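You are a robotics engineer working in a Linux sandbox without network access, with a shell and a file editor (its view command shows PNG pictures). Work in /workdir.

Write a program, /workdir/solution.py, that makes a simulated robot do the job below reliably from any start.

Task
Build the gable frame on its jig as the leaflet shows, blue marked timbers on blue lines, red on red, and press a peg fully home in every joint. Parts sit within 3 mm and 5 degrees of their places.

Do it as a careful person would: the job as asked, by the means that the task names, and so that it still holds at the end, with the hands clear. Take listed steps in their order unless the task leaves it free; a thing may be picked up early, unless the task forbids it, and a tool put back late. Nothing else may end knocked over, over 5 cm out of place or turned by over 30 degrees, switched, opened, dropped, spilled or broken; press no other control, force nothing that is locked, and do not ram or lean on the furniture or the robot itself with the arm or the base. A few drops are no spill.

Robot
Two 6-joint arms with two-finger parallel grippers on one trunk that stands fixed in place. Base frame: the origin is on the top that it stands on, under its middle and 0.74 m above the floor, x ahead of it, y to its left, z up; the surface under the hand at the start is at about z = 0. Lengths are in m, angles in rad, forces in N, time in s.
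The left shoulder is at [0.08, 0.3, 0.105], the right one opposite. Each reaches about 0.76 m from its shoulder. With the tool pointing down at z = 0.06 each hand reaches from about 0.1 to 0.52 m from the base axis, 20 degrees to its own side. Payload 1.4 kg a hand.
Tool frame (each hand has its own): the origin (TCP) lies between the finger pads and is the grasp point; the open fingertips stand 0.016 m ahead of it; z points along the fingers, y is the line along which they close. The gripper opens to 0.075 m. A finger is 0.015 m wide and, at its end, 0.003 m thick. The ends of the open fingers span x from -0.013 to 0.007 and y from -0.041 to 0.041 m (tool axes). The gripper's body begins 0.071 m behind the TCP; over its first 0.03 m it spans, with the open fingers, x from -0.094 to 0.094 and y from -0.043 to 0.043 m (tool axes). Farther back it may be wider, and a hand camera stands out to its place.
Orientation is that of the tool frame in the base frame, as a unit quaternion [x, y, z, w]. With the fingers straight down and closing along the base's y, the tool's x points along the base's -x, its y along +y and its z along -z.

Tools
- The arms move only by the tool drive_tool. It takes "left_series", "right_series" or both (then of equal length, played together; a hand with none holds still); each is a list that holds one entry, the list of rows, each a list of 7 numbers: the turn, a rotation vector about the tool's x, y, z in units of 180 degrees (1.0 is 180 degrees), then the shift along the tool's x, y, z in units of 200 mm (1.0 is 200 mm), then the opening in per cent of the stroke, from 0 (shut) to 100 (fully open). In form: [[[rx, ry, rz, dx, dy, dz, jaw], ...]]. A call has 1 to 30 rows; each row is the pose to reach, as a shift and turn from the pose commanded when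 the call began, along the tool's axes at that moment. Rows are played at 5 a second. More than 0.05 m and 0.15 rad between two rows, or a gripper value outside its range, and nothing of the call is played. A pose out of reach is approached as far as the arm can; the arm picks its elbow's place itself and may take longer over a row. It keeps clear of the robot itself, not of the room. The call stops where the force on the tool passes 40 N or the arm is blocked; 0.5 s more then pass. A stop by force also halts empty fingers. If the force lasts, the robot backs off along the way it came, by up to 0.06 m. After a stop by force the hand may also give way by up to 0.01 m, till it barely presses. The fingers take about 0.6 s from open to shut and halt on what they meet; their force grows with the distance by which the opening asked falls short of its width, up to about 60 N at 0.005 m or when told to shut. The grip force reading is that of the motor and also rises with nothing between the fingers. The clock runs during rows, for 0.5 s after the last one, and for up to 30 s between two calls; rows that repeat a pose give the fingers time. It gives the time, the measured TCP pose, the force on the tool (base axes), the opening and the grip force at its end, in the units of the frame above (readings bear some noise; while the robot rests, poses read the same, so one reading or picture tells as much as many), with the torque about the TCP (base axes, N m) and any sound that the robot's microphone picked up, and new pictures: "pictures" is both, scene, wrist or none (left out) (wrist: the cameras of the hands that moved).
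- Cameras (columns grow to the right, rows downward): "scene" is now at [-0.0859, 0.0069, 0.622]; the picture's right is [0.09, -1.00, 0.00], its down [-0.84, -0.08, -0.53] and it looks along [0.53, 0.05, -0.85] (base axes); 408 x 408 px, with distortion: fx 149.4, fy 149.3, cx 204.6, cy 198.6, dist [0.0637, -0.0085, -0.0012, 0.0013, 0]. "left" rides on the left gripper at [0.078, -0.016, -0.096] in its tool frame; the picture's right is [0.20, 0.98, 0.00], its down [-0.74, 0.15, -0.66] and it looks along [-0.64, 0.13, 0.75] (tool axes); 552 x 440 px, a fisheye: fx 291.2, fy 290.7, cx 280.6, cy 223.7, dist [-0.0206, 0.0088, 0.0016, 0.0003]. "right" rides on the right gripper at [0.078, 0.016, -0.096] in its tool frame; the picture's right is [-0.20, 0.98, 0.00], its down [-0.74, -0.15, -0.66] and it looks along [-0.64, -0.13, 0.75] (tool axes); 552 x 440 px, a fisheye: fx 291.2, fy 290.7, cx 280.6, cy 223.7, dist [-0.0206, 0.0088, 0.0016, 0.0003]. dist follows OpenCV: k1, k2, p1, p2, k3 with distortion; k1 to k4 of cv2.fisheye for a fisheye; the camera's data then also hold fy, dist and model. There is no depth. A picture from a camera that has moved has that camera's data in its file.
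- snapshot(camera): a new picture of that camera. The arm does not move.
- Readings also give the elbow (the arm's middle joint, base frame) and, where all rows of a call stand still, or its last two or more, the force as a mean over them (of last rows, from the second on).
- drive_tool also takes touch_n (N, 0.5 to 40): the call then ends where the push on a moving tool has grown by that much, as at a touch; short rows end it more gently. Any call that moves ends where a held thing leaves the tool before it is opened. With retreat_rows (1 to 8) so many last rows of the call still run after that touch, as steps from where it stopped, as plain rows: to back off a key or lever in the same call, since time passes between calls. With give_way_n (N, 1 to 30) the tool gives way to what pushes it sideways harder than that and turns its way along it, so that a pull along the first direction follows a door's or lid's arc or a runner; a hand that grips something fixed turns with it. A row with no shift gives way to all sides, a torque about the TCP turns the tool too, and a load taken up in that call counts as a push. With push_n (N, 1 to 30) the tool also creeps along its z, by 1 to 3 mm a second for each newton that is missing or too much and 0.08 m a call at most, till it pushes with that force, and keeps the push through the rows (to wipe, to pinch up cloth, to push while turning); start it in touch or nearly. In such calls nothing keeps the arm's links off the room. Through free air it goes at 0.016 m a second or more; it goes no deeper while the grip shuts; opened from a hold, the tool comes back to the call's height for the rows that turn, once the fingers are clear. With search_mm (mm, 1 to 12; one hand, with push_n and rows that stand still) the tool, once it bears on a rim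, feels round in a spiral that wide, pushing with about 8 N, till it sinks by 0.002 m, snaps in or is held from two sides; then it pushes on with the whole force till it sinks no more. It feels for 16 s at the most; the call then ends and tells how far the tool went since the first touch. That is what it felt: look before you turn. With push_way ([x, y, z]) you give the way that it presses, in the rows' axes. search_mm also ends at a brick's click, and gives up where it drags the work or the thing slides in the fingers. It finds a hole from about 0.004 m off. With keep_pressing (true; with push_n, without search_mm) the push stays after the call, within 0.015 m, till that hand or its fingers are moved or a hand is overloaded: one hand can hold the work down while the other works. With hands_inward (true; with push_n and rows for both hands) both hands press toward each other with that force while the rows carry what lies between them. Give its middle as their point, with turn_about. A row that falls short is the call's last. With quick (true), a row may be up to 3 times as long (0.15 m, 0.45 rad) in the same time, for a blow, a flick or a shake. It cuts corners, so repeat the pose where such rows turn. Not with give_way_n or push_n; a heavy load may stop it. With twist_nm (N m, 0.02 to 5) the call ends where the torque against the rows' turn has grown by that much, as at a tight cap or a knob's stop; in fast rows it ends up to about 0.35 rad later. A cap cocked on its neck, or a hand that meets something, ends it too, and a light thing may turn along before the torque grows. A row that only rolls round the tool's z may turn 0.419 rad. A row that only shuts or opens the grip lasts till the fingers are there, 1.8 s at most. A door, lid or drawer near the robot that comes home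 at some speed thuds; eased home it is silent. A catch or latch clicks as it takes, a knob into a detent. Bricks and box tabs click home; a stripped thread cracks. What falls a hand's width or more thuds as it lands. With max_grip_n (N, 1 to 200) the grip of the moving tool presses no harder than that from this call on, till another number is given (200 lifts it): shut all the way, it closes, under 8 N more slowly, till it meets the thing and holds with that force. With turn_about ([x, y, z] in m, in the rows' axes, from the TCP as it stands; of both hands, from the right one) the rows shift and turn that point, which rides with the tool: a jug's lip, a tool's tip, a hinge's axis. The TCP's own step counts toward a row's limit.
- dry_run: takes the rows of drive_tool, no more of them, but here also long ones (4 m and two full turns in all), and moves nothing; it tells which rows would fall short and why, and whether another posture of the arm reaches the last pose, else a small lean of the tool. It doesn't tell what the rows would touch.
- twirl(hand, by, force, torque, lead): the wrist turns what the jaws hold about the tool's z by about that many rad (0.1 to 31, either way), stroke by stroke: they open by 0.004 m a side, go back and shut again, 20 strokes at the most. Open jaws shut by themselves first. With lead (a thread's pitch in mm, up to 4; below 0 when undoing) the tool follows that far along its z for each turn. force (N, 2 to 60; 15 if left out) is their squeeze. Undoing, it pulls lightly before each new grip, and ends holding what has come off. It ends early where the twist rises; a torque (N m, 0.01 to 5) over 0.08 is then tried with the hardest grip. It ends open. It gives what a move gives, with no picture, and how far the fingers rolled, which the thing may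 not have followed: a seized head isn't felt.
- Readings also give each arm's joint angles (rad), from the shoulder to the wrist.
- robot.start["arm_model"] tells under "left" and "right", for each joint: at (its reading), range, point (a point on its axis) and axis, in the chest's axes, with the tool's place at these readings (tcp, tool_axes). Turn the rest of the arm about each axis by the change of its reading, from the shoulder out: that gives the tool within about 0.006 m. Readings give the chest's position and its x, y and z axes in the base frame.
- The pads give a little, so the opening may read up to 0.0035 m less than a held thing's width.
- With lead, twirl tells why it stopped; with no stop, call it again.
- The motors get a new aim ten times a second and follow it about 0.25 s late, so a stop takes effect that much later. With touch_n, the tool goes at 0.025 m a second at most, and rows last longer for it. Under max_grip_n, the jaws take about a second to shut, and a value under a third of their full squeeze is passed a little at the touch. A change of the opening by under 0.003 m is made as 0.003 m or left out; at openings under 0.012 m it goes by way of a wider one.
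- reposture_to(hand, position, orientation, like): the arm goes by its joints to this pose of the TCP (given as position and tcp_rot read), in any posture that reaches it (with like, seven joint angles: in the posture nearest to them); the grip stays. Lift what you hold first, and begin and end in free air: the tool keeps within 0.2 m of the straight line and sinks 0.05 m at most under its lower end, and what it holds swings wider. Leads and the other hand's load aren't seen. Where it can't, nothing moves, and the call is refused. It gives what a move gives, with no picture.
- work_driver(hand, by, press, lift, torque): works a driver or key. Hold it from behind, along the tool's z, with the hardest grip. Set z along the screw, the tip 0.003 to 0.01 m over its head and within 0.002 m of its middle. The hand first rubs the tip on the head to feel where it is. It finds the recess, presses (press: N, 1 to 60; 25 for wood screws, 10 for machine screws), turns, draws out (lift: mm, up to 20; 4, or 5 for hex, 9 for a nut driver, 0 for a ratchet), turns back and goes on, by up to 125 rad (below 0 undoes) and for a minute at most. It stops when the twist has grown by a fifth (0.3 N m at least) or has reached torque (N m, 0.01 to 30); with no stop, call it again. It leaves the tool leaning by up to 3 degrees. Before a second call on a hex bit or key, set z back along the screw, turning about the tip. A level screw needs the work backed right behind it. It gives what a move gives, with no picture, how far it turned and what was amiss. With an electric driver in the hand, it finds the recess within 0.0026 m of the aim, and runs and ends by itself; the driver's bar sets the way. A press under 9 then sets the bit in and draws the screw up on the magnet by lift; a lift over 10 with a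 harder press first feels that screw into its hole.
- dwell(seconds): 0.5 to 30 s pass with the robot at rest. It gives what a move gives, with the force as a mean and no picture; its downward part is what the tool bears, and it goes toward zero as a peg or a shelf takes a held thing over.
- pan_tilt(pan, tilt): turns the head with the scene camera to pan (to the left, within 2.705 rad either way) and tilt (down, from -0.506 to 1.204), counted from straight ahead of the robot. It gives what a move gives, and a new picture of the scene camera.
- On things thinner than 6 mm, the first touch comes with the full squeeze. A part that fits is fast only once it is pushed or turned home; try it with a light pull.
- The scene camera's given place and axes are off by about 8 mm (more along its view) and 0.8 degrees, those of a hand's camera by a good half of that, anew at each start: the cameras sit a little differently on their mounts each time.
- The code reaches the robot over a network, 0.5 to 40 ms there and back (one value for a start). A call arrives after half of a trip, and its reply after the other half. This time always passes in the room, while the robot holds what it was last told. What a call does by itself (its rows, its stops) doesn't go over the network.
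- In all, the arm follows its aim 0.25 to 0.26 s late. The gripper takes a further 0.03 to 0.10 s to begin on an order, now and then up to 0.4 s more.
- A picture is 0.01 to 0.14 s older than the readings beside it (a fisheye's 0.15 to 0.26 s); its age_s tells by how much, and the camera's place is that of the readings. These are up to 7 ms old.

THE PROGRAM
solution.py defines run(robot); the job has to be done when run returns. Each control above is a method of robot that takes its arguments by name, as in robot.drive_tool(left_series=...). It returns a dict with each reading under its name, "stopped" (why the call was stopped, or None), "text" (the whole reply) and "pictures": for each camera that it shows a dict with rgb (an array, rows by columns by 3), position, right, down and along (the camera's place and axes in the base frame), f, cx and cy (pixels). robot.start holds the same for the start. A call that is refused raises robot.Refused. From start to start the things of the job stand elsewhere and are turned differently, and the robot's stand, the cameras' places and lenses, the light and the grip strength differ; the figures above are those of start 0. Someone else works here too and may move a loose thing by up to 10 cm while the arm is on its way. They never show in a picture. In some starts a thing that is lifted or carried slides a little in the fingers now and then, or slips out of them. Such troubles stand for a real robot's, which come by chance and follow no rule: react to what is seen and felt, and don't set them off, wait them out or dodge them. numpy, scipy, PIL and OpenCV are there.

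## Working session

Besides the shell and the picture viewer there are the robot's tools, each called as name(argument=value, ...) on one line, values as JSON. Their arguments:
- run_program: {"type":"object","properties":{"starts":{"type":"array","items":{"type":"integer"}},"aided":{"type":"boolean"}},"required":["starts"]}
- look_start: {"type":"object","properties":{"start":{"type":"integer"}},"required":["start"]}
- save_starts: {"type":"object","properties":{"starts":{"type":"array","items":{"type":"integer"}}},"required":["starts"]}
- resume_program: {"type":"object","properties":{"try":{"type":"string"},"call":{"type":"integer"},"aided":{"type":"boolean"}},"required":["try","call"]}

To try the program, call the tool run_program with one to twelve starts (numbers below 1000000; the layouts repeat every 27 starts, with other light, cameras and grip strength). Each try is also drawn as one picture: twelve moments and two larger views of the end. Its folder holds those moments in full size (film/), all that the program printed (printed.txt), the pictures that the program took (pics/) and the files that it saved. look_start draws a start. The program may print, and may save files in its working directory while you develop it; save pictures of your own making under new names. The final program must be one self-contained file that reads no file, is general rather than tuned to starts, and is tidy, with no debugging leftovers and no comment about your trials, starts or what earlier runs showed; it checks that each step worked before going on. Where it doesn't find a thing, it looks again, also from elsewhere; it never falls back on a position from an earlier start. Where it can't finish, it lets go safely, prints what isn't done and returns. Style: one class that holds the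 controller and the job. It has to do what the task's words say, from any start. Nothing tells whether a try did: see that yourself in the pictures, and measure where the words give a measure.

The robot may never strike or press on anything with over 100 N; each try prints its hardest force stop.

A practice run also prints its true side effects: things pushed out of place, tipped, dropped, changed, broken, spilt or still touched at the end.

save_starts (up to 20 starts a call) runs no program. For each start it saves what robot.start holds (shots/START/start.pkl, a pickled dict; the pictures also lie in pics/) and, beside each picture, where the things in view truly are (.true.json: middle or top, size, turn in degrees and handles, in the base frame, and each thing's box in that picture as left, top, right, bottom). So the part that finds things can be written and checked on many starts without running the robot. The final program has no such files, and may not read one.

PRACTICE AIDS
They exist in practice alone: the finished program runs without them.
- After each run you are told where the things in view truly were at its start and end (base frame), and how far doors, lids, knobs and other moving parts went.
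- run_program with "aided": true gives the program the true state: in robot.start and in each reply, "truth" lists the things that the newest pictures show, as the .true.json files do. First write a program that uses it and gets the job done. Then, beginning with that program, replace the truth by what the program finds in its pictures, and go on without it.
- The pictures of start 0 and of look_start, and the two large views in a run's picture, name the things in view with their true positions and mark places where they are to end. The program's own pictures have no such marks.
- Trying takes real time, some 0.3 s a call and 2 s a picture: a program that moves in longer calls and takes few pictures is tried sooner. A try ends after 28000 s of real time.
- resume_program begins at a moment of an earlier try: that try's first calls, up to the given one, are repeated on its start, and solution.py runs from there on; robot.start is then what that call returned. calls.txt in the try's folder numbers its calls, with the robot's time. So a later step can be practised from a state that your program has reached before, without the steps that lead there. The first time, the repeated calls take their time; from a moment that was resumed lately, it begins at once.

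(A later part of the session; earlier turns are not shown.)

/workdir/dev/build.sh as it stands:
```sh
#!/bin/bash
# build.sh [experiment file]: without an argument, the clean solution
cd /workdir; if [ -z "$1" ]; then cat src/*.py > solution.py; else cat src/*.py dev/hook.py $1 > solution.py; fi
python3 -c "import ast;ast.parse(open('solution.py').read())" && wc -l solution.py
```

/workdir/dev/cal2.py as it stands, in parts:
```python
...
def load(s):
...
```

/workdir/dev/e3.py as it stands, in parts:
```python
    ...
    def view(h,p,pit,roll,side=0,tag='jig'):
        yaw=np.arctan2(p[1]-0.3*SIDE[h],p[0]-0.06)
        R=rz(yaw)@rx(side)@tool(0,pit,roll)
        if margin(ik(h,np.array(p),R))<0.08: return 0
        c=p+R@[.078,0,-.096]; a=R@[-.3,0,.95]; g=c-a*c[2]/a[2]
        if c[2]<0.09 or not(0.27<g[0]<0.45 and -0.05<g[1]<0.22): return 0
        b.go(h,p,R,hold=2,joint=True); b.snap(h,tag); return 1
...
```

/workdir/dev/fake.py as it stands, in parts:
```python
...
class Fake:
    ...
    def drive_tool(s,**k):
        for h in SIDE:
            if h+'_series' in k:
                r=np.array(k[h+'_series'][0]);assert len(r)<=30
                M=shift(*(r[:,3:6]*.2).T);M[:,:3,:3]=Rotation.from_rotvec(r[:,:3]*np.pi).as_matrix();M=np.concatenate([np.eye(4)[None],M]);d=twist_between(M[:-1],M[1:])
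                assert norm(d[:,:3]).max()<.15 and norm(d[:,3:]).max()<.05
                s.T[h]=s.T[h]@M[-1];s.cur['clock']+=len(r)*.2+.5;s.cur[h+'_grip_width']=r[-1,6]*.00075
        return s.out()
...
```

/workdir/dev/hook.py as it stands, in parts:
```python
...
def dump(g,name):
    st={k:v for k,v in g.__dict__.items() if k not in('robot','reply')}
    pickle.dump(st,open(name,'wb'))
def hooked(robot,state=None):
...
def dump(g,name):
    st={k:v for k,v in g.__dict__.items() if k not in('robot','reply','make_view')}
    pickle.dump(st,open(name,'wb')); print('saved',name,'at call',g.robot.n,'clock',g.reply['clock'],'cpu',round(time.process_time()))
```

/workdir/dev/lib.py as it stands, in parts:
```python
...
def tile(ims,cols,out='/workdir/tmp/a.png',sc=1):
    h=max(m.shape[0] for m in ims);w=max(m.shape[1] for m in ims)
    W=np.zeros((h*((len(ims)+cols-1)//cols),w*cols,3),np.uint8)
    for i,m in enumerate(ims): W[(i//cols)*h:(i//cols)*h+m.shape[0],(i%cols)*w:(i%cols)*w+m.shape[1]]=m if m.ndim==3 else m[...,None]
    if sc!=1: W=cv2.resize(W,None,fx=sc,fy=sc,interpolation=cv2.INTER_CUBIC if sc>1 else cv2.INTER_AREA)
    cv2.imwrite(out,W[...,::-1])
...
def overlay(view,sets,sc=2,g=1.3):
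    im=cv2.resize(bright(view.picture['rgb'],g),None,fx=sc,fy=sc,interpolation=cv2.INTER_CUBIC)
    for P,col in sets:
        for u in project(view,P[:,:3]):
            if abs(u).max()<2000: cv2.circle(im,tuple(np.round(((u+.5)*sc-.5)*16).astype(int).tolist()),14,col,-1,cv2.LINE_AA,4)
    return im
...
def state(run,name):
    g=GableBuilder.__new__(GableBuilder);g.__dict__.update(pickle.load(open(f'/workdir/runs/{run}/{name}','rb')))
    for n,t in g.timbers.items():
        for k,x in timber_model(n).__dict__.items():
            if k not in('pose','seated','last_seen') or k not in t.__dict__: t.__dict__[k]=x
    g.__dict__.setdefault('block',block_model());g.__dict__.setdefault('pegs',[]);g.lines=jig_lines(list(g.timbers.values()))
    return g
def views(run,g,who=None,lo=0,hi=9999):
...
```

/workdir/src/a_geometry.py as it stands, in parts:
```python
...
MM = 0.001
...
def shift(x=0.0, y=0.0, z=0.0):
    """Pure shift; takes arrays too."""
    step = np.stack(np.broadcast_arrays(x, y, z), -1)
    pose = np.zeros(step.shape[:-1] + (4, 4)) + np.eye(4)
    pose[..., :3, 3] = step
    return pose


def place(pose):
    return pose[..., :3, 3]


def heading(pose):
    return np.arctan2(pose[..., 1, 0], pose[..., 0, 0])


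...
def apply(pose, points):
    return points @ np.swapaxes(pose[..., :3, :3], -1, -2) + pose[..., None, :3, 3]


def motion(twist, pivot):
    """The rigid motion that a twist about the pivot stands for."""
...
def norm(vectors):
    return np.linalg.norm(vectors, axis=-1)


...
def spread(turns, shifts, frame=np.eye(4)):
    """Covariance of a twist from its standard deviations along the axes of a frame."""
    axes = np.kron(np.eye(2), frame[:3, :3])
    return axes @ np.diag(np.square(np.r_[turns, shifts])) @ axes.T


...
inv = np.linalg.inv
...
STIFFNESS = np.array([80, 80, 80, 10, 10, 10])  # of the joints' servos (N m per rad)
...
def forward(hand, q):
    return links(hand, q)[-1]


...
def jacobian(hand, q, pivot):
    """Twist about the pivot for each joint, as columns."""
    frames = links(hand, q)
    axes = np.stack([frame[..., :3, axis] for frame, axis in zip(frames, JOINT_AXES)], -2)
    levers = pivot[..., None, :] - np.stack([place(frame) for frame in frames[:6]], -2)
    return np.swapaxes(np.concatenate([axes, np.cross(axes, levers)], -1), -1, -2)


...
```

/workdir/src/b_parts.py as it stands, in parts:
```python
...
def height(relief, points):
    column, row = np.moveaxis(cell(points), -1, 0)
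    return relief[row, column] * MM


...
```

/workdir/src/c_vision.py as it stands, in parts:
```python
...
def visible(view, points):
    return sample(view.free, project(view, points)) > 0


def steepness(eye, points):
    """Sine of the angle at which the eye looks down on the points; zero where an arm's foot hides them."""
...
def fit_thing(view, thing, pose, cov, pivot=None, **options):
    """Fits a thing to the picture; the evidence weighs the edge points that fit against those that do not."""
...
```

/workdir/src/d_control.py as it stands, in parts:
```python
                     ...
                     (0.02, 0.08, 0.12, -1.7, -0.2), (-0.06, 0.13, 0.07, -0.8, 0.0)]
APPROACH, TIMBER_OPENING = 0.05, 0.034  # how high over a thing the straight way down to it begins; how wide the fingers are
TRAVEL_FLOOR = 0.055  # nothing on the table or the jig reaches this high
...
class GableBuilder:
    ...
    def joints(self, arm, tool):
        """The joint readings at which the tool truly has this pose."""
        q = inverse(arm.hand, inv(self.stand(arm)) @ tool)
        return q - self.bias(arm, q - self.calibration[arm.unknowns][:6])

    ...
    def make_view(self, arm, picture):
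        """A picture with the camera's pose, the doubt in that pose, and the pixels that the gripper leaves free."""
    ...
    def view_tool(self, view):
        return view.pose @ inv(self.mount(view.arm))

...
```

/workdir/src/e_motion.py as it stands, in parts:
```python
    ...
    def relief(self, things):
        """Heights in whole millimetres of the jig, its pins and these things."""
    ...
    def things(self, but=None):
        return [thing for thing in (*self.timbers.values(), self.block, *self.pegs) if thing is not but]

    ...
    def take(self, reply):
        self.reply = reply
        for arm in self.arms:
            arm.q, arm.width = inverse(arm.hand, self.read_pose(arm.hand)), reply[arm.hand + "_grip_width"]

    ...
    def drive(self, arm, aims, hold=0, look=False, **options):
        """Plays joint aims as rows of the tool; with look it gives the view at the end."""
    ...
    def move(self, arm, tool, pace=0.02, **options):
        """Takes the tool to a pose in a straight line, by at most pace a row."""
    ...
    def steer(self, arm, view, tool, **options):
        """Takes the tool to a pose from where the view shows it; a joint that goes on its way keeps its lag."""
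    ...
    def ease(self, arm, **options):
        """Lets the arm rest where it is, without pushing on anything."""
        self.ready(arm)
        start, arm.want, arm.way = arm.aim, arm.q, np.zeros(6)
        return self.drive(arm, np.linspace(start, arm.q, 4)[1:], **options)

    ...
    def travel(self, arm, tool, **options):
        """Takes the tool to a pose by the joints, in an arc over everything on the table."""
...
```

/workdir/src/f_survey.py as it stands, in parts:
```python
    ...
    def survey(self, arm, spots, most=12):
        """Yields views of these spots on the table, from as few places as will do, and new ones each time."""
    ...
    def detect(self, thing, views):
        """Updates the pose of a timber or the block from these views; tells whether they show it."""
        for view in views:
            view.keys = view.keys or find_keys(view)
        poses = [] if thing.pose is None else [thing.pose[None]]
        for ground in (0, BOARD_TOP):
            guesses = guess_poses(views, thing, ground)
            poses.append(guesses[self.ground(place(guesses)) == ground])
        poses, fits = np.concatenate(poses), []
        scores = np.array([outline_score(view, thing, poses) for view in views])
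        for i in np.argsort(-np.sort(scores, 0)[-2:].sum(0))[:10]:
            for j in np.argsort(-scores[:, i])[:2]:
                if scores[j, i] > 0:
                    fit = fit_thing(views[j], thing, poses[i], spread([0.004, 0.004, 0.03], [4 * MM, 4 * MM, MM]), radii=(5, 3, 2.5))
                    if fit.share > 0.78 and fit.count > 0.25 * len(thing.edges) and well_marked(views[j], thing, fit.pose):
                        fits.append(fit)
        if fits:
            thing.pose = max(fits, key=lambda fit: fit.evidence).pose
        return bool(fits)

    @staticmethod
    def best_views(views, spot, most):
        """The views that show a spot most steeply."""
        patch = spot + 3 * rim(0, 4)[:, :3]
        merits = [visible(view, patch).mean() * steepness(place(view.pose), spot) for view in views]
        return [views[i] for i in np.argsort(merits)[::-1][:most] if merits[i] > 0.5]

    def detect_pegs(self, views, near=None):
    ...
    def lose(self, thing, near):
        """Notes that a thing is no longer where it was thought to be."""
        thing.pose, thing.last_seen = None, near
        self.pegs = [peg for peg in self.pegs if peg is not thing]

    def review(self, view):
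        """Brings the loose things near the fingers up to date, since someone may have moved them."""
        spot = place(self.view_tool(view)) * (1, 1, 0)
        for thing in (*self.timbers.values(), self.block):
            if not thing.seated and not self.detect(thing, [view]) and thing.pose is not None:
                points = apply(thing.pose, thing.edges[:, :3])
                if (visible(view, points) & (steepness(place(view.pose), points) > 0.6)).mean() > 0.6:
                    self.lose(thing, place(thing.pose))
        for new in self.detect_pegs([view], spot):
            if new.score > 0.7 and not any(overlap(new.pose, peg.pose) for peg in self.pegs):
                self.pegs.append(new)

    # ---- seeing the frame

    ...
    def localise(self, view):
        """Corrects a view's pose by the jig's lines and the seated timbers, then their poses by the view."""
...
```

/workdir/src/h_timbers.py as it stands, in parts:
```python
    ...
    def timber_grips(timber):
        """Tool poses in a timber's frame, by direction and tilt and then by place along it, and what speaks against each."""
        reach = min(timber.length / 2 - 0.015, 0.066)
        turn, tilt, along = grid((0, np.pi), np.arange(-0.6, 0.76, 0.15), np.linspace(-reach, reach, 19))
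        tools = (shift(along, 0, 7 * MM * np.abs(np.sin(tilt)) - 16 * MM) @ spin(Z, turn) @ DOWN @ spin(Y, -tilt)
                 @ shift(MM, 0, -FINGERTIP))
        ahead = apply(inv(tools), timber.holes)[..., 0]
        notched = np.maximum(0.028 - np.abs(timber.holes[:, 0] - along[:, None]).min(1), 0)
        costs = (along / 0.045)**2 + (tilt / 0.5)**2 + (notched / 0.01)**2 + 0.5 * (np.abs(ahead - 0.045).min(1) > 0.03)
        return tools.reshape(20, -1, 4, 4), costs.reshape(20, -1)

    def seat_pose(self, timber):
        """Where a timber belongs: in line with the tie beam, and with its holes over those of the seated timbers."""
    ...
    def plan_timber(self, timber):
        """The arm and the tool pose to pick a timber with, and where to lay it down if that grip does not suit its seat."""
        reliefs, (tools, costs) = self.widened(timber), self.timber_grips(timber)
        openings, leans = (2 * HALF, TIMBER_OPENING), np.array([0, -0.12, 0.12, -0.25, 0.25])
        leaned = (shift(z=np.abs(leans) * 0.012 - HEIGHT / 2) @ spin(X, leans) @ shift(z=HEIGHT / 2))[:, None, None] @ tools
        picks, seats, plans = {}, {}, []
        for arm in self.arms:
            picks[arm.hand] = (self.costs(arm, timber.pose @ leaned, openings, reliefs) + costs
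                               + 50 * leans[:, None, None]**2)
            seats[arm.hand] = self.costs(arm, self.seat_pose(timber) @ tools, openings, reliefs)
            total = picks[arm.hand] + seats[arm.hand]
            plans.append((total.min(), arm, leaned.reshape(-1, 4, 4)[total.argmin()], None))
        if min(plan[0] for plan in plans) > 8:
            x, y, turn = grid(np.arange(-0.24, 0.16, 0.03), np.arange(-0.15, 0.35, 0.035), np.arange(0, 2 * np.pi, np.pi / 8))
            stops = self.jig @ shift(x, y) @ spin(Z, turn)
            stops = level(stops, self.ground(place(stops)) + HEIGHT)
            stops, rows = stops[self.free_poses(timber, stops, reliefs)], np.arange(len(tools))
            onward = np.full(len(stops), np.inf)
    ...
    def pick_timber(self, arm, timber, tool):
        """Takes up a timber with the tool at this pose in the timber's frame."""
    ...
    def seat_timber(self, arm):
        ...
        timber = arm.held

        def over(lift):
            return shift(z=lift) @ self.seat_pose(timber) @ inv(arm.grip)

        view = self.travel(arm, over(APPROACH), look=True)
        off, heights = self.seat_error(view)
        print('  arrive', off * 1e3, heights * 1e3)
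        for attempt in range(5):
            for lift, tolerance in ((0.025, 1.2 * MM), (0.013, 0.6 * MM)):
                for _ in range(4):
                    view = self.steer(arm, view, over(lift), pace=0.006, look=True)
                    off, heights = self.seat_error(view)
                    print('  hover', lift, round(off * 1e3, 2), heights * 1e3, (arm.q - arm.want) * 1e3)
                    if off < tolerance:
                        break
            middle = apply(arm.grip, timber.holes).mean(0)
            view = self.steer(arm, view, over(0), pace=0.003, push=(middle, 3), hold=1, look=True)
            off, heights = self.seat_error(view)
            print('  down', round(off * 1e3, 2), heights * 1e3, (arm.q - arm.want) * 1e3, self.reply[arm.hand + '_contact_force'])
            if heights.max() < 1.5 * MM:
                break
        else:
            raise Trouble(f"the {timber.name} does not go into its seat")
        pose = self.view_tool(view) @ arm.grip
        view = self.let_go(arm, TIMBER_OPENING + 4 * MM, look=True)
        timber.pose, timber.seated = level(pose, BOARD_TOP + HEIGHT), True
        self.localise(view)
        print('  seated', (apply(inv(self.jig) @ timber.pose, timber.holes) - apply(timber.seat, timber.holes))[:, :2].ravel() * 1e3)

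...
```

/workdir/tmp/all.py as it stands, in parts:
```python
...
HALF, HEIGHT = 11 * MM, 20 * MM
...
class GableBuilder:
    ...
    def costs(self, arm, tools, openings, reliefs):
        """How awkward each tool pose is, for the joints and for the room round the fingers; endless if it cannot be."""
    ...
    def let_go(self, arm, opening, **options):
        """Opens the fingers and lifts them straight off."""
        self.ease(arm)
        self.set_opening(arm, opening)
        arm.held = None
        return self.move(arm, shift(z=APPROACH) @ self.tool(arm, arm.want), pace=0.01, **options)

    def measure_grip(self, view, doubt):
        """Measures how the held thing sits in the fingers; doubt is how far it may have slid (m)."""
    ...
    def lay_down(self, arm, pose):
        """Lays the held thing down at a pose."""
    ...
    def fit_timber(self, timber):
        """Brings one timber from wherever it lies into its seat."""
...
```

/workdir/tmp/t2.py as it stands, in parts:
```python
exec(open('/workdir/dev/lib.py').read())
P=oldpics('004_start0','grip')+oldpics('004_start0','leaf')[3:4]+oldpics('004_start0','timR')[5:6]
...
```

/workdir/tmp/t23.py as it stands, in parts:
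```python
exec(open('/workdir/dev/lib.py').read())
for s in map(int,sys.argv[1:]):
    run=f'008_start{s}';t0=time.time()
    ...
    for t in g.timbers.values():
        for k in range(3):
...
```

View /workdir/start0/pics/000_scene.png

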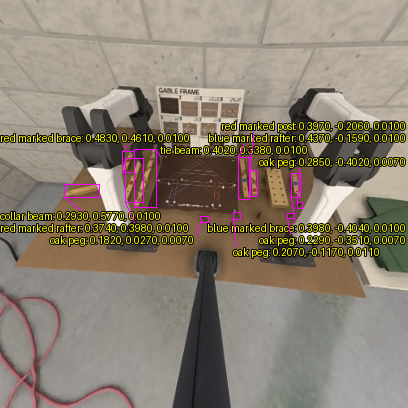

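```bash
cd /workdir && python3 - <<'E'
import re
p='src/h_timbers.py';s=open(p).read()
s=s.replace("""        tools = (shift(along, 0, 7 * MM * np.abs(np.sin(tilt)) - 16 * MM)""","""        depth = 9 * MM if "brace" in timber.name else 15 * MM  # a brace leaves little room for the inner finger
        tools = (shift(along, 0, 7 * MM * np.abs(np.sin(tilt)) - depth)""")
s=s.replace("seats[arm.hand] = self.costs(arm, self.seat_pose(timber) @ tools, openings, reliefs)","seats[arm.hand] = self.costs(arm, self.seat_pose(timber) @ tools, (2 * HALF, SEAT_OPENING), reliefs)")
s=s.replace("self.let_go(arm, TIMBER_OPENING + 4 * MM, look=True)","self.let_go(arm, SEAT_OPENING, look=True)")
open(p,'w').write(s)
p='src/d_control.py';s=open(p).read()
s=s.replace("APPROACH, TIMBER_OPENING = 0.05, 0.034  # how high over a thing the straight way down to it begins; how wide the fingers are",
"APPROACH = 0.05  # how high over a thing the straight way down to it begins\nTIMBER_OPENING, SEAT_OPENING = 0.034, 0.027  # of the fingers, to pick a timber and to leave it in its seat")
open(p,'w').write(s)
E
python3 tmp/t23.py 0 2 3 4 5 6 7 8 11 12 13
```

```text
0 tbe l s3 t-9 | bpo l s22 t9 | rpo r s22 t9 | bbr r s-6 t17 STOP[-90. -10.] | bbr l s-6 t43 | rbr l s-6 t43 | bra l s-26 t43 l-5 | rra l s-30 t0 | cbe l s-4 t-17 7s
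2 tbe l s3 t-9 | bpo l s22 t9 | rpo r s22 t9 | bbr l s-6 t43 l-5 | rbr l s-9 t9 STOP[90. 25.] | rbr r s-6 t43 | bra l s-20 t17 l-7 | rra l s-16 t0 | cbe l s3 t-9 8s
3 tbe l s3 t-9 | bpo l s22 t9 | rpo r s22 t9 | bbr l s-6 t43 l-5 | rbr l s-13 t26 STOP[  90. -150.] | rbr r s-6 t43 | bra l s-23 t26 l-6 | rra l s-16 t0 | cbe l s3 t-9 6s
4 tbe l s3 t-9 | bpo l s22 t9 | rpo r s25 t0 l-7 | bbr l s-6 t43 l-10 | rbr l s6 t-43 | bra l s-23 t26 l-6 | rra l s41 t34 | cbe l s6 t-17 6s
5 tbe l s6 t-17 | bpo l s18 t26 | rpo r s22 t9 | bbr r s-1 t0 STOP[-90. -10.] | bbr l s-6 t43 | rbr l s-18 t26 STOP[ 90. -45.] | rbr r s-6 t43 | bra l s-34 t43 l-10 | rra l s-16 t0 STOP[-210.  165.] | rra r s-20 t17 | cbe l s8 t-26 11s
6 tbe l s3 t-9 | bpo l s22 t9 | rpo r s31 t-17 STOP[-240.  -45.] | rpo l s22 t9 | bbr l s-6 t43 l-5 | rbr l s-3 t9 STOP[-90. -10.] | rbr r s-6 t43 | bra l s-25 t34 l-6 | rra l s41 t34 | cbe l s-8 t0 12s
7 tbe l s3 t-9 | bpo l s20 t17 | rpo r s16 t34 | bbr l s-6 t43 l-10 | rbr l s-9 t9 STOP[-90. -10.] | rbr r s-6 t43 | bra l s-23 t26 l-6 | rra l s-16 t0 STOP[-210.  130.] | rra r s-23 t26 | cbe l s6 t-17 12s
8 tbe l s3 t-9 | bpo l s30 t-17 l-7 | rpo r s20 t17 | bbr l s-6 t43 l-10 | rbr l s-6 t43 | bra l s-25 t34 l-6 | rra l s36 t26 | cbe l s14 t0 l7 10s
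11 tbe l s6 t-17 | bpo l s22 t9 | rpo r s20 t17 | bbr r s-1 t0 STOP[-90. -10.] | bbr l s-6 t43 | rbr l s-8 t26 STOP[90. 60.] | rbr r s-6 t43 | bra r s-20 t17 STOP[-240.  165.] | bra l s-18 t9 | rra l s-18 t9 STOP[-240.  165.] | rra r s-20 t17 | cbe l s16 t-9 l7 15s
12 tbe l s3 t-9 | bpo l s22 t9 | rpo r s25 t0 l-7 | bbr r s-1 t0 STOP[-240.   25.] | bbr l s-6 t43 | rbr l s-21 t17 STOP[90. 25.] | rbr r s-6 t43 | bra l s-25 t34 l-6 | rra l s41 t34 | cbe l s3 t-9 10s
13 tbe l s3 t-9 | bpo l s27 t-0 STOP[-60.  95.] | bpo l s22 t9 | rpo r s42 t-34 STOP[-210.   60.] | rpo l s22 t9 | bbr l s-6 t43 l-10 | rbr l s6 t-43 l-5 | bra l s-25 t34 l-6 | rra l s56 t34 | cbe l s6 t0 l7 19s
```

```bash
cd /workdir && python3 - <<'E'
p='src/h_timbers.py';s=open(p).read()
s=s.replace("""        depth = 9 * MM if "brace" in timber.name else 15 * MM  # a brace leaves little room for the inner finger
        tools = (shift(along, 0, 7 * MM * np.abs(np.sin(tilt)) - depth)""","""        deepest = 9 if "brace" in timber.name else 15  # a brace leaves little room for the inner finger
        tools = (shift(along, 0, -np.minimum(15 - 7 * np.abs(np.sin(tilt)), deepest) * MM)""")
s=s.replace("(2 * HALF, SEAT_OPENING), reliefs)","[2 * HALF], reliefs)")
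open(p,'w').write(s)
E
python3 tmp/t23.py 0 2 3 4 5 6 7 8 11 12 13 | sed 's/tbe[^|]*|//'
```

```text
0  bpo l s22 t9 | rpo r s22 t9 | bbr r s-6 t17 STOP[-90. -10.] | bbr l s-3 t9 | rbr l s-3 t9 | bra l s-26 t43 l-5 | rra l s-30 t0 | cbe l s-4 t-17 7s
2  bpo l s22 t9 | rpo r s22 t9 | bbr r s-1 t-17 | rbr l s-3 t9 | bra l s-20 t17 l-7 | rra l s-16 t0 | cbe l s3 t-9 2s
3  bpo l s22 t9 | rpo r s22 t9 | bbr l s-6 t17 l-14 | rbr l s-3 t26 | bra l s-23 t26 l-6 | rra l s-16 t0 | cbe l s3 t-9 2s
4  bpo l s22 t9 | rpo r s25 t0 l-7 | bbr l s-5 t34 l-12 | rbr l s5 t-34 l-6 | bra l s-23 t26 l-6 | rra l s41 t34 | cbe l s6 t-17 2s
5  bpo l s18 t26 | rpo r s22 t9 | bbr r s-1 t0 STOP[-240.   25.] | bbr l s-3 t9 | rbr l s-18 t26 STOP[-90. -10.] | rbr r s-3 t9 | bra l s-34 t43 l-10 | rra l s-16 t0 STOP[-210.  165.] | rra r s-20 t17 | cbe l s8 t-26 12s
6  bpo l s22 t9 | rpo r s31 t-17 STOP[-240.  -45.] | rpo l s22 t9 | bbr l s-5 t34 l-6 | rbr l s-3 t9 | bra l s-25 t34 l-6 | rra l s41 t34 | cbe l s-8 t0 7s
7  bpo l s20 t17 | rpo r s16 t34 | bbr r s-1 t0 STOP[-210. -150.] | bbr l s-3 t9 | rbr l s-3 t9 | bra l s-23 t26 l-6 | rra l s-16 t0 STOP[-210.  130.] | rra r s-23 t26 | cbe l s6 t-17 10s
8  bpo l s30 t-17 l-7 | rpo r s20 t17 | bbr r s-1 t0 STOP[-240.  -10.] | bbr l s-3 t9 | rbr l s-3 t9 | bra l s-25 t34 l-6 | rra l s36 t26 | cbe l s14 t0 l7 7s
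11  bpo l s22 t9 | rpo r s20 t17 | bbr r s-1 t-17 | rbr l s-8 t26 STOP[-90. -10.] | rbr r s-3 t9 | bra r s-20 t17 STOP[-240.  165.] | bra l s-18 t9 | rra l s-18 t9 STOP[-240.  165.] | rra r s-20 t17 | cbe l s23 t-9 l7 12s
12  bpo l s22 t9 | rpo r s25 t0 l-7 | bbr r s-1 t0 STOP[-240.  -10.] | bbr l s-3 t9 | rbr l s-3 t26 | bra l s-25 t34 l-6 | rra l s41 t34 | cbe l s3 t-9 7s
13  bpo l s27 t-0 STOP[-60.  95.] | bpo l s22 t9 | rpo r s42 t-34 STOP[-210.   60.] | rpo l s22 t9 | bbr r s-1 t0 STOP[-240.  -10.] | bbr l s-3 t9 | rbr l s-4 t-9 l-14 | bra l s-25 t34 l-6 | rra l s56 t34 | cbe l s6 t0 l7 20s
```

```bash
cd /workdir && cat > dev/x3.py <<'E'
def run(robot):
    g=hooked(robot,'008_start{}/survey.pkl')
    g.pegs=[p for p in g.pegs if p.score>.55][:11]
    for a in g.arms: a.synced=False
    g.take(robot.start)
    try:
        for i,t in enumerate(list(g.timbers.values())[:3]):
            g.fit_timber(t); dump(g,f't{i}.pkl')
    except Trouble as e:
        print('TROUBLE',e,g.robot.n); dump(g,'trouble.pkl')
E
dev/build.sh dev/x3.py
```

```text
1466 solution.py
```

resume_program(try="008_start0", call=45, aided=true)

```text
start 0: the program ran to its end; ended at 235 s after 40 calls; force stops 0; side effects: none; picture: runs/011_start0/film.png
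truly, at the start (base frame, m): tie beam middle [0.402, 0.338, 0.01], turned 1.0 degrees; collar beam middle [0.293, 0.577, 0.01], turned -66.0 degrees; blue marked post middle [0.234, 0.447, 0.01], turned 0.0 degrees; blue marked brace middle [0.398, -0.404, 0.01], turned -6.0 degrees; blue marked rafter middle [0.437, -0.159, 0.01], turned 2.0 degrees; red marked post middle [0.397, -0.206, 0.01], turned -1.0 degrees; red marked brace middle [0.483, 0.461, 0.01], turned 1.0 degrees; red marked rafter middle [0.374, 0.398, 0.01], turned 1.0 degrees; oak peg middle [0.229, -0.351, 0.007], turned 133.0 degrees; oak peg middle [0.182, 0.027, 0.007], turned 62.0 degrees; oak peg middle [0.345, -0.253, 0.007], turned 35.0 degrees; oak peg middle [0.417, -0.257, 0.007], turned -13.0 degrees; oak peg middle [0.207, -0.117, 0.011], turned 170.0 degrees; oak peg middle [0.628, -0.206, 0.007], turned -38.0 degrees; oak peg middle [0.285, -0.402, 0.007], turned 139.0 degrees; oak peg middle [0.512, -0.256, 0.007], turned -92.0 degrees
truly, at the end (base frame, m): tie beam middle [0.369, 0.08, 0.022], turned -90.0 degrees; collar beam middle [0.293, 0.577, 0.01], turned -66.0 degrees; blue marked post middle [0.307, 0.186, 0.022], turned 0.0 degrees; blue marked brace middle [0.398, -0.404, 0.01], turned -6.0 degrees; blue marked rafter middle [0.437, -0.159, 0.01], turned 2.0 degrees; red marked post middle [0.397, -0.206, 0.01], turned -1.0 degrees; red marked brace middle [0.483, 0.461, 0.01], turned 1.0 degrees; red marked rafter middle [0.374, 0.398, 0.01], turned 1.0 degrees; oak peg middle [0.229, -0.351, 0.007], turned 133.0 degrees; oak peg middle [0.182, 0.027, 0.007], turned 62.0 degrees; oak peg middle [0.345, -0.253, 0.007], turned 35.0 degrees; oak peg middle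 [0.417, -0.257, 0.007], turned -13.0 degrees; oak peg middle [0.207, -0.117, 0.011], turned 170.0 degrees; oak peg middle [0.628, -0.206, 0.007], turned -38.0 degrees; oak peg middle [0.285, -0.402, 0.007], turned 139.0 degrees; oak peg middle [0.512, -0.256, 0.007], turned -92.0 degrees
eft False [ 3.38  -0.     1.717] [-0.149  0.    -0.989] 0
  arrive 0.10081940856780727 [49.44  49.539 49.455 49.524 49.476 49.503]
  hover 0.025 2.62 [20.226 23.614 20.734 23.106 21.468 22.372] [-0.62   7.823 -0.013  6.146  0.593  0.695]
  hover 0.025 2.35 [17.889 20.848 18.333 20.404 18.974 19.763] [ 2.792  9.768  7.015  1.934  1.712 -4.771]
  hover 0.025 1.2 [24.855 25.774 24.993 25.636 25.192 25.437] [ 2.357 14.41  -6.811  7.351 -0.574  3.717]
  hover 0.025 0.44 [28.195 26.042 27.872 26.365 27.406 26.832] [  1.068   1.341  10.381 -10.995   0.552  -1.558]
  hover 0.013 1.57 [11.922 12.768 12.049 12.641 12.232 12.458] [ 0.939  5.889  4.474 -2.768 -5.8   -3.217]
  hover 0.013 1.23 [ 9.373 10.46   9.536 10.297  9.771 10.061] [ 1.185  8.099  2.478  1.311 -0.702 -1.739]
  hover 0.013 1.13 [12.75  12.618 12.73  12.638 12.701 12.666] [-1.78   8.928  2.446 -2.275 -1.385  0.708]
  hover 0.013 2.41 [15.413 14.967 15.346 15.034 15.25  15.131] [-3.034 -3.152 11.943 -3.059 -1.915 -3.314]
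  down 0.28 [-0.595  0.499 -0.431  0.335 -0.194  0.098] [-4.767  7.467  4.671  7.653 -4.57  -1.338] [2.5, -0.3, 5.5]
  seated [-0.265  0.013 -0.139  0.013 -0.246  0.013 -0.158  0.013 -0.219  0.013 -0.185  0.013]
saved t0.pkl at call 19 clock 193.5 cpu 14
blue post left False [22.398  0.     1.717] [ 0.149  0.    -0.989] 19
  arrive 1.4202733700131431 [49.27 49.31]
  hover 0.025 1.19 [22.939 23.044] [-2.594 -0.099  6.556 -3.665  2.409 -1.851]
  hover 0.013 1.02 [13.168 13.428] [ 0.568  4.496  1.121  1.247  3.319 -2.298]
  hover 0.013 1.12 [10.411 10.617] [ 0.253  2.006  4.424 -2.76   3.746 -0.281]
  hover 0.013 1.17 [13.962 13.863] [ 0.023 -1.481  2.228  0.468 -0.942  0.74 ]
  hover 0.013 0.2 [12.537 12.589] [ 0.258  2.194  3.672 -3.284  1.483  2.109]
  down 1.05 [10.037  8.787] [  1.028 -15.245 -15.965  23.959   1.096   4.741] [-1.2, -0.9, 13.7]
  hover 0.025 1.24 [17.306 18.477] [ 2.051  6.987  1.107 -3.216  0.575  4.227]
  hover 0.025 1.01 [25.802 25.809] [ 0.634 -4.766  0.459  0.799  1.12   5.31 ]
  hover 0.013 0.62 [10.276 10.757] [ 3.139  4.913  4.442 -4.247 -4.013  2.231]
  hover 0.013 1.36 [12.192 12.355] [-1.867  1.288  0.955  2.357  3.066  3.19 ]
  hover 0.013 0.48 [13.635 13.509] [-3.146  1.464 -1.896  5.129  1.119  1.58 ]
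  down 1.99 [0.119 0.991] [-1.429 -2.458  2.575  9.733 -4.536 -0.435] [-0.4, 0.2, 7.1]
  seated [-0.503  0.458 -0.503  0.58 ]
saved t1.pkl at call 40 clock 235.1 cpu 19
TROUBLE no grip suits the red post 40
saved trouble.pkl at call 40 clock 235.1 cpu 24
```

```bash
cd /workdir && cat > tmp/t24.py <<'E'
exec(open('/workdir/dev/lib.py').read())
run=sys.argv[1];g=state(run,sys.argv[2]);ims=[]
for v in views(run,g):
    if v.n in map(int,sys.argv[3:]):
        sets=[(apply(t.pose,t.edges[:,:3]),(0,255,0)) for t in g.timbers.values() if t.pose is not None and not t.seated]
        if v.held in g.timbers: sets.append((apply(g.view_tool(v)@v.grip,g.timbers[v.held].edges[:,:3]),(255,0,255)))
        im=overlay(v,sets,1);cv2.putText(im,str(v.n),(5,20),0,.7,(255,255,0),2);ims.append(im)
tile(ims,3)
E
ls runs/011_start0/v; python3 tmp/t24.py 011_start0 trouble.pkl 2 3 6 15 16 19; python3 - <<'E'
exec(open('/workdir/dev/lib.py').read())
g=state('011_start0','trouble.pkl')
for t in g.things(): print(t.name, None if t.pose is None else (place(t.pose),np.degrees(heading(t.pose)).round()))
E
```

```text
0002.pkl
0003.pkl
0006.pkl
0007.pkl
0008.pkl
0009.pkl
0010.pkl
0011.pkl
0012.pkl
0013.pkl
0014.pkl
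0015.pkl
0016.pkl
0019.pkl
0020.pkl
0021.pkl
0024.pkl
0025.pkl
0026.pkl
0027.pkl
0028.pkl
0029.pkl
0030.pkl
0031.pkl
0032.pkl
0033.pkl
0034.pkl
0035.pkl
0036.pkl
0037.pkl
0040.pkl
tie beam (array([0.36 , 0.085, 0.032]), np.float64(91.0))
blue post (array([0.295, 0.189, 0.032]), np.float64(1.0))
red post (array([0.374, 0.404, 0.02 ]), np.float64(2.0))
blue brace (array([ 0.395, -0.398,  0.02 ]), np.float64(-5.0))
red brace (array([0.464, 0.469, 0.02 ]), np.float64(2.0))
blue rafter (array([0.199, 0.452, 0.02 ]), np.float64(0.0))
red rafter (array([0.356, 0.405, 0.02 ]), np.float64(2.0))
collar beam (array([0.273, 0.583, 0.021]), np.float64(115.0))
peg block (array([ 0.371, -0.306,  0.026]), np.float64(1.0))
peg (array([ 0.151, -0.093,  0.007]), np.float64(-15.0))
peg (array([0.172, 0.028, 0.007]), np.float64(63.0))
peg (array([ 0.339, -0.249,  0.007]), np.float64(37.0))
peg (array([ 0.214, -0.216,  0.007]), np.float64(-26.0))
peg (array([ 0.545, -0.36 ,  0.007]), np.float64(63.0))
peg (array([ 0.506, -0.247,  0.007]), np.float64(-90.0))
peg (array([ 0.621, -0.195,  0.007]), np.float64(143.0))
peg (array([ 0.2  , -0.116,  0.012]), np.float64(59.0))
peg (array([ 0.282, -0.398,  0.007]), np.float64(140.0))
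peg (array([ 0.411, -0.251,  0.007]), np.float64(-11.0))
peg (array([ 0.224, -0.349,  0.007]), np.float64(134.0))
```

View /workdir/tmp/a.png

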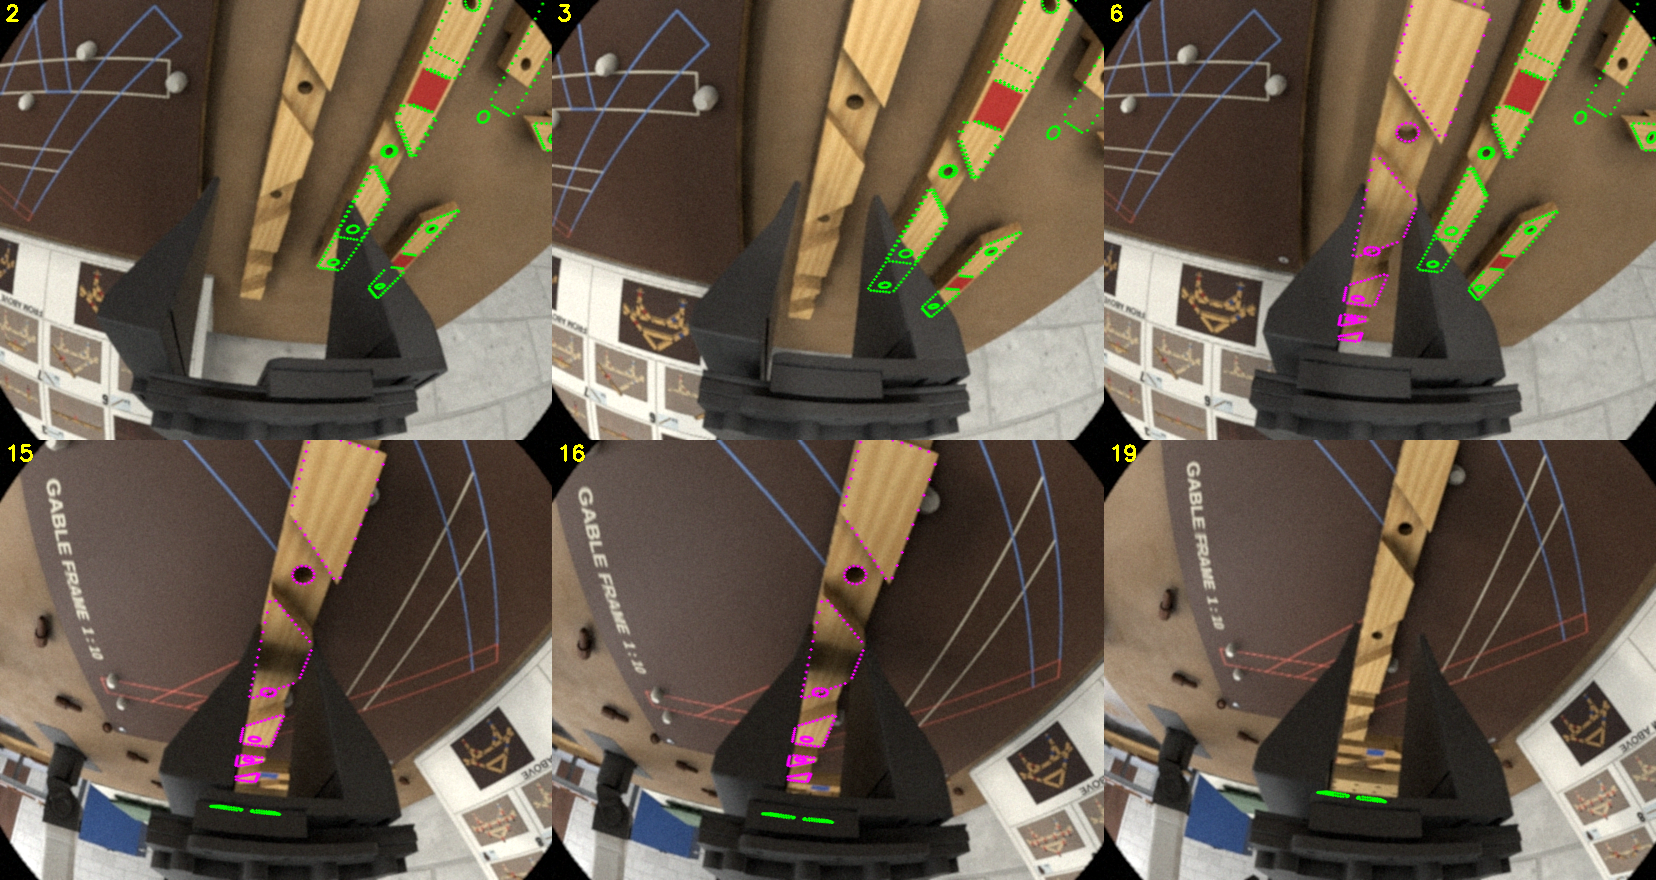

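```bash
cd /workdir && cat > tmp/t25.py <<'E'
exec(open('/workdir/dev/lib.py').read())
run=sys.argv[1];prev=None
for f in sorted(glob.glob(f'/workdir/runs/{run}/v/*.pkl')):
    d=pickle.load(open(f,'rb'))
    if prev is not None: print(d['n'],'daim',((d['aim']-prev['aim'])*1e3).round().astype(int),'dq',((d['q']-prev['q'])*1e3).round().astype(int),'lag',((d['aim']-d['q'])*1e3).round().astype(int))
    prev=d
E
python3 tmp/t25.py 011_start0
```

```text
3 daim [  16   24   76 -101   15   12] dq [ 11  28  65 -95   3  11] lag [ 1  8 10 -7  7 -2]
6 daim [  0 -52 -95 117   2  -9] dq [ -1 -29 -73 111   4  -5] lag [  2 -15 -12  -2   6  -6]
7 daim [-799  160 -234  140 -119  805] dq [-793  132 -233  141 -111  796] lag [ -5  12 -13  -3  -2   3]
8 daim [ -1  10 111 -96  11 -11] dq [ -3  18  87 -86   3  -1] lag [ -3   4  11 -13   6  -7]
9 daim [  9 -28   3 -10   0   0] dq [  4  -2  10 -14   1  -6] lag [  1 -22   4  -9   5  -1]
10 daim [  1 -11 -24  23 -15  12] dq [  1  -6 -15  14  -4   9] lag [  2 -26  -4   0  -6   2]
11 daim [  1  -4  22 -15  15 -10] dq [  0 -17  18 -20   2  -4] lag [  3 -13   1   4   6  -4]
12 daim [  1  49  27 -36 -15   0] dq [  1  30  21 -27  -7  -1] lag [ 3  6  7 -4 -1 -3]
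13 daim [  1 -26   7 -10  13  12] dq [ 1  0  5 -6  4  2] lag [  3 -20   9  -8   8   8]
14 daim [ -8  -8 -23  -1   3   1] dq [-3 -8 -1 -4  3  3] lag [ -2 -21 -13  -5   8   5]
15 daim [  0  -1  22  16 -15 -16] dq [ -2 -13  10   1  -1  -8] lag [-1 -9 -1 10 -5 -3]
16 daim [  0  61  37 -59  -6  14] dq [ -2  34  20 -41  -5   4] lag [ 1 18 16 -8 -6  6]
19 daim [   0  -63 -182  203    6    1] dq [   3  -35 -151  186    1    5] lag [ -2 -10 -15   9  -1   2]
20 daim [1319 -474  617 -163   48 -263] dq [1312 -482  604 -153   42 -250] lag [  5  -2  -2  -1   5 -11]
21 daim [  14   37   89 -108  -16   22] dq [  13   28   80 -106   -4    9] lag [ 5  7  7 -3 -7  2]
24 daim [   0  -53 -105  129   -1  -14] dq [  2 -40 -85 120  -5 -13] lag [  3  -6 -13   6  -3   0]
25 daim [-1062   190  -203    13   158 -1053] dq [-1056   173  -200    12   151 -1049] lag [ -3  12 -16   7   5  -3]
26 daim [  -4   20  106 -113    0   -2] dq [  -6   20   86 -103    0   -2] lag [-1 12  4 -3  5 -4]
27 daim [  9  12  28 -42   0   0] dq [  4  17  23 -37   1   0] lag [ 3  8 10 -8  4 -4]
28 daim [  3 -25   6  -6   1  13] dq [  2  -4   9 -10   1   3] lag [  4 -14   7  -4   3   6]
29 daim [  4  -5 -23  19 -15   0] dq [ 4 -9 -3  8 -5  1] lag [  4 -11 -13   7  -6   5]
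30 daim [  1  31  -4 -15  16   0] dq [ 1 11 -2 -5  4  2] lag [  4  10 -15  -4   6   4]
31 daim [ -1  25  74 -46   1   0] dq [  0  -3  23 -25   0   2] lag [  3  38  37 -25   7   2]
32 daim [   3   -9 -116  116  -24    2] dq [  4  24 -67  81 -10   2] lag [  2   5 -12  10  -8   2]
33 daim [  2 -40  -5   7  -3   4] dq [  0 -27  -6  11  -2   5] lag [  3  -7 -11   6  -8   1]
34 daim [  0  37  59 -66   0 -13] dq [  3  23  41 -57  -5  -4] lag [ 1  7  7 -3 -3 -8]
35 daim [ -8 -27 -22  14  15  17] dq [-5 -6 -3  7  8  6] lag [ -2 -13 -12   5   4   3]
36 daim [ -1   0  -3 -15 -14 -13] dq [-2  0 -6  2 -2 -2] lag [ -1 -13  -9 -12  -8  -8]
37 daim [  1  58  66 -48   1   0] dq [  2  20  39 -48  -6  -2] lag [ -3  25  18 -12  -1  -5]
40 daim [   8  -85 -182  219    1   12] dq [   4  -46 -154  202    3    6] lag [  2 -13 -10   6  -3   1]
```

```bash
cd /workdir
python3 - <<'E'
p='src/f_survey.py';s=open(p).read()
s=s.replace("""        poses, fits = np.concatenate(poses), []
""","""        poses, fits = np.concatenate(poses), []
        taken = self.relief([other for other in (*self.timbers.values(), self.block) if other is not thing])
        poses = poses[(height(taken, apply(poses, thing.holes * (1, 1, 0))) > poses[:, 2, 3:] - 2 * MM).mean(1) < 0.5]
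""")
s=s.replace('''        spot = place(self.view_tool(view)) * (1, 1, 0)
        for thing in (*self.timbers.values(), self.block):
            if not thing.seated and not self.detect(thing, [view]) and thing.pose is not None:
                points = apply(thing.pose, thing.edges[:, :3])
                if (visible(view, points) & (steepness(place(view.pose), points) > 0.6)).mean() > 0.6:
                    self.lose(thing, place(thing.pose))
''','''        spot = place(self.view_tool(view)) * (1, 1, 0)
        loose = [thing for thing in (*self.timbers.values(), self.block) if not thing.seated]
        for thing in loose:
            if thing.pose is not None and self.shows(view, thing, thing.pose):
                fit = fit_thing(view, thing, thing.pose, spread([0.004, 0.004, 0.03], [3 * MM, 3 * MM, MM]))
                if fit.share < 0.6:
                    self.lose(thing, place(thing.pose))
        for thing in loose:
            if thing.pose is None and thing.last_seen is not None and norm(thing.last_seen - spot) < 0.25:
                self.detect(thing, [view])
''')
s=s.replace('''    def review(self, view):''','''    @staticmethod
    def shows(view, thing, pose):
        """Whether a good part of a flat thing at this pose would be in plain view."""
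        points = apply(pose, thing.edges[:, :3])
        return (visible(view, points) & (steepness(place(view.pose), points) > 0.6)).mean() > 0.4

    def review(self, view):''')
open(p,'w').write(s)
p='src/h_timbers.py';s=open(p).read()
s=s.replace("for attempt in range(5):","for attempt in range(12):")
s=s.replace("""            for lift, tolerance in ((0.025, 1.2 * MM), (0.013, 0.6 * MM)):
                for _ in range(4):""","""            for lift, tolerance in ((0.025, 1.5 * MM), (0.014, 0.8 * MM))[int(heights.max() < 0.012):]:
                for _ in range(3):""")
s=s.replace("""                    print('  hover', lift, round(off * 1e3, 2), heights * 1e3, (arm.q - arm.want) * 1e3)
""","")
s=s.replace("""            print('  down', round(off * 1e3, 2), heights * 1e3, (arm.q - arm.want) * 1e3, self.reply[arm.hand + '_contact_force'])""","""            print('  down', round(off * 1e3, 2), heights * 1e3, self.robot.n)""")
open(p,'w').write(s)
E
cat > dev/x3.py <<'E'
def run(robot):
    g=hooked(robot,'011_start{}/t1.pkl')
    old=pickle.load(open('/workdir/runs/008_start0/survey.pkl','rb'))
    for n in ('red post','blue rafter'): g.timbers[n].pose=old['timbers'][n].pose
    g.take(robot.start)
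    try:
        g.fit_timber(g.timbers['red post']); dump(g,'t2.pkl')
        t=g.timbers['blue brace']
        while True:
            arm,tool,stop=g.plan_timber(t); g.pick_timber(arm,t,tool)
            if stop is None: break
            g.lay_down(arm,stop)
        dump(g,'held.pkl')
    except Trouble as e:
        print('TROUBLE',e,g.robot.n); dump(g,'trouble.pkl')
E
dev/build.sh dev/x3.py; tail -3 runs/011_start0/calls.txt
```

```text
1482 solution.py
83 231.2 s drive_tool
84 232.7 s drive_tool
85 235.1 s drive_tool
```

resume_program(try="011_start0", call=85)

```text
start 0: the program ran to its end; ended at 308 s after 31 calls; force stops 0; side effects: frame brace l is still touched; picture: runs/012_start0/film.png
truly, at the start (base frame, m): tie beam middle [0.402, 0.338, 0.01], turned 1.0 degrees; collar beam middle [0.293, 0.577, 0.01], turned -66.0 degrees; blue marked post middle [0.234, 0.447, 0.01], turned 0.0 degrees; blue marked brace middle [0.398, -0.404, 0.01], turned -6.0 degrees; blue marked rafter middle [0.437, -0.159, 0.01], turned 2.0 degrees; red marked post middle [0.397, -0.206, 0.01], turned -1.0 degrees; red marked brace middle [0.483, 0.461, 0.01], turned 1.0 degrees; red marked rafter middle [0.374, 0.398, 0.01], turned 1.0 degrees; oak peg middle [0.229, -0.351, 0.007], turned 133.0 degrees; oak peg middle [0.182, 0.027, 0.007], turned 62.0 degrees; oak peg middle [0.345, -0.253, 0.007], turned 35.0 degrees; oak peg middle [0.417, -0.257, 0.007], turned -13.0 degrees; oak peg middle [0.207, -0.117, 0.011], turned 170.0 degrees; oak peg middle [0.628, -0.206, 0.007], turned -38.0 degrees; oak peg middle [0.285, -0.402, 0.007], turned 139.0 degrees; oak peg middle [0.512, -0.256, 0.007], turned -92.0 degrees
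truly, at the end (base frame, m): tie beam middle [0.369, 0.08, 0.022], turned -90.0 degrees; collar beam middle [0.293, 0.577, 0.01], turned -66.0 degrees; blue marked post middle [0.307, 0.185, 0.022], turned 0.0 degrees; blue marked brace middle [0.279, 0.07, 0.074], turned 22.0 degrees; blue marked rafter middle [0.437, -0.159, 0.01], turned 2.0 degrees; red marked post middle [0.306, -0.025, 0.022], turned 0.0 degrees; red marked brace middle [0.483, 0.461, 0.01], turned 1.0 degrees; red marked rafter middle [0.374, 0.398, 0.01], turned 1.0 degrees; oak peg middle [0.229, -0.351, 0.007], turned 133.0 degrees; oak peg middle [0.182, 0.027, 0.007], turned 62.0 degrees; oak peg middle [0.345, -0.253, 0.007], turned 35.0 degrees; oak peg middle [0.417, -0.257, 0.007], turned -13.0 degrees; oak peg middle [0.207, -0.117, 0.011], turned 170.0 degrees; oak peg middle [0.628, -0.206, 0.007], turned -38.0 degrees; oak peg middle [0.285, -0.402, 0.007], turned 139.0 degrees; oak peg middle [0.512, -0.256, 0.007], turned -92.0 degrees
red post right False [22.398  0.     1.717] [ 0.149  0.    -0.989] 0
  arrive 2.3877558835012183 [46.803 46.958]
  down 1.9 [0.181 0.616] 12
  seated [-1.984 -0.339 -1.982  0.165]
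saved t2.pkl at call 15 clock 265.0 cpu 5
saved held.pkl at call 31 clock 307.6 cpu 12
```

```bash
cd /workdir && cat > dev/x4.py <<'E'
def run(robot):
    g=hooked(robot,'012_start{}/held.pkl')
    g.take(robot.start); arm=g.left; t=arm.held; rng=np.random.default_rng(1)
    def over(lift): return shift(z=lift)@g.seat_pose(t)@inv(arm.grip)
    def err(view,tag):
        g.localise(g.measure_grip(view,MM))
        m=(apply(inv(g.seat_pose(t))@g.view_tool(view)@arm.grip,t.holes)-t.holes)*1e3
        if tag: print(tag,m.round(1).tolist(),g.robot.n)
        return m
    def wrench(F,T=None,pt=None):
        q=arm.want; p=apply(forward(arm.hand,q),mid[None])[0]; J=jacobian(arm.hand,q,p)
        W=np.c_[np.zeros_like(F) if T is None else T,F]
        return q+(W@J)/STIFFNESS
    view=g.travel(arm,over(APPROACH),look=True); err(view,'arrive')
    view=g.steer(arm,view,over(.025),pace=.006,look=True); err(view,'')
    for k in range(12):
        for i in range(2):
            view=g.steer(arm,view,over(.014),pace=.006,look=True); m=err(view,'')
            if abs(m[:,:2]).max()<.9: break
        mid=apply(arm.grip,t.holes).mean(0)
        view=g.steer(arm,view,over(.007),pace=.003,push=(mid,2),hold=1,look=True); m=err(view,f'{k} down')
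        if m[:,2].max()<8.3: continue
        M=k%3
        if M==0:
            way=(inv(forward(arm.hand,arm.aim))[:3,:3]@[0,0,-1]).tolist()
            r=g.robot.drive_tool(left_series=[[[0]*7]*3],push_n=8,search_mm=4,push_way=way); g.take(r); print([l[:300] for l in r['text'].split('\n') if 'sear' in l or 'touch' in l or 'sank' in l])
            arm.aim=arm.q; view=g.make_view(arm,g.robot.snapshot(camera='left')['pictures']['left']); arm.synced=False
            m=err(view,'   builtin')
        else:
            i=np.arange(30); a=i*2*np.pi/6; f=3.5*np.minimum(i/20,1)*(i<27)
            F=np.c_[f*np.cos(a),f*np.sin(a),-3+0*a]
            aims=wrench(F)
            if M==2:
                tool=g.tool(arm,arm.want); p=apply(tool,mid[None])[0]
                tw=np.c_[-np.sin(a),np.cos(a),0*a,0*a,0*a,0*a]*.04*(i<27)[:,None]
                aims+=g.joints(arm,motion(tw,p)@tool)-arm.want
            view=g.drive(arm,aims,look=True); m=err(view,'   spiral'+str(M))
        g.ease(arm); view=g.move(arm,shift(z=.016-m[:,2].min()*MM)@g.tool(arm,arm.want),pace=.005,look=True); err(view,'')
E
dev/build.sh dev/x4.py; tail -1 runs/012_start0/calls.txt
```

```text
1505 solution.py
116 307.6 s drive_tool
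```

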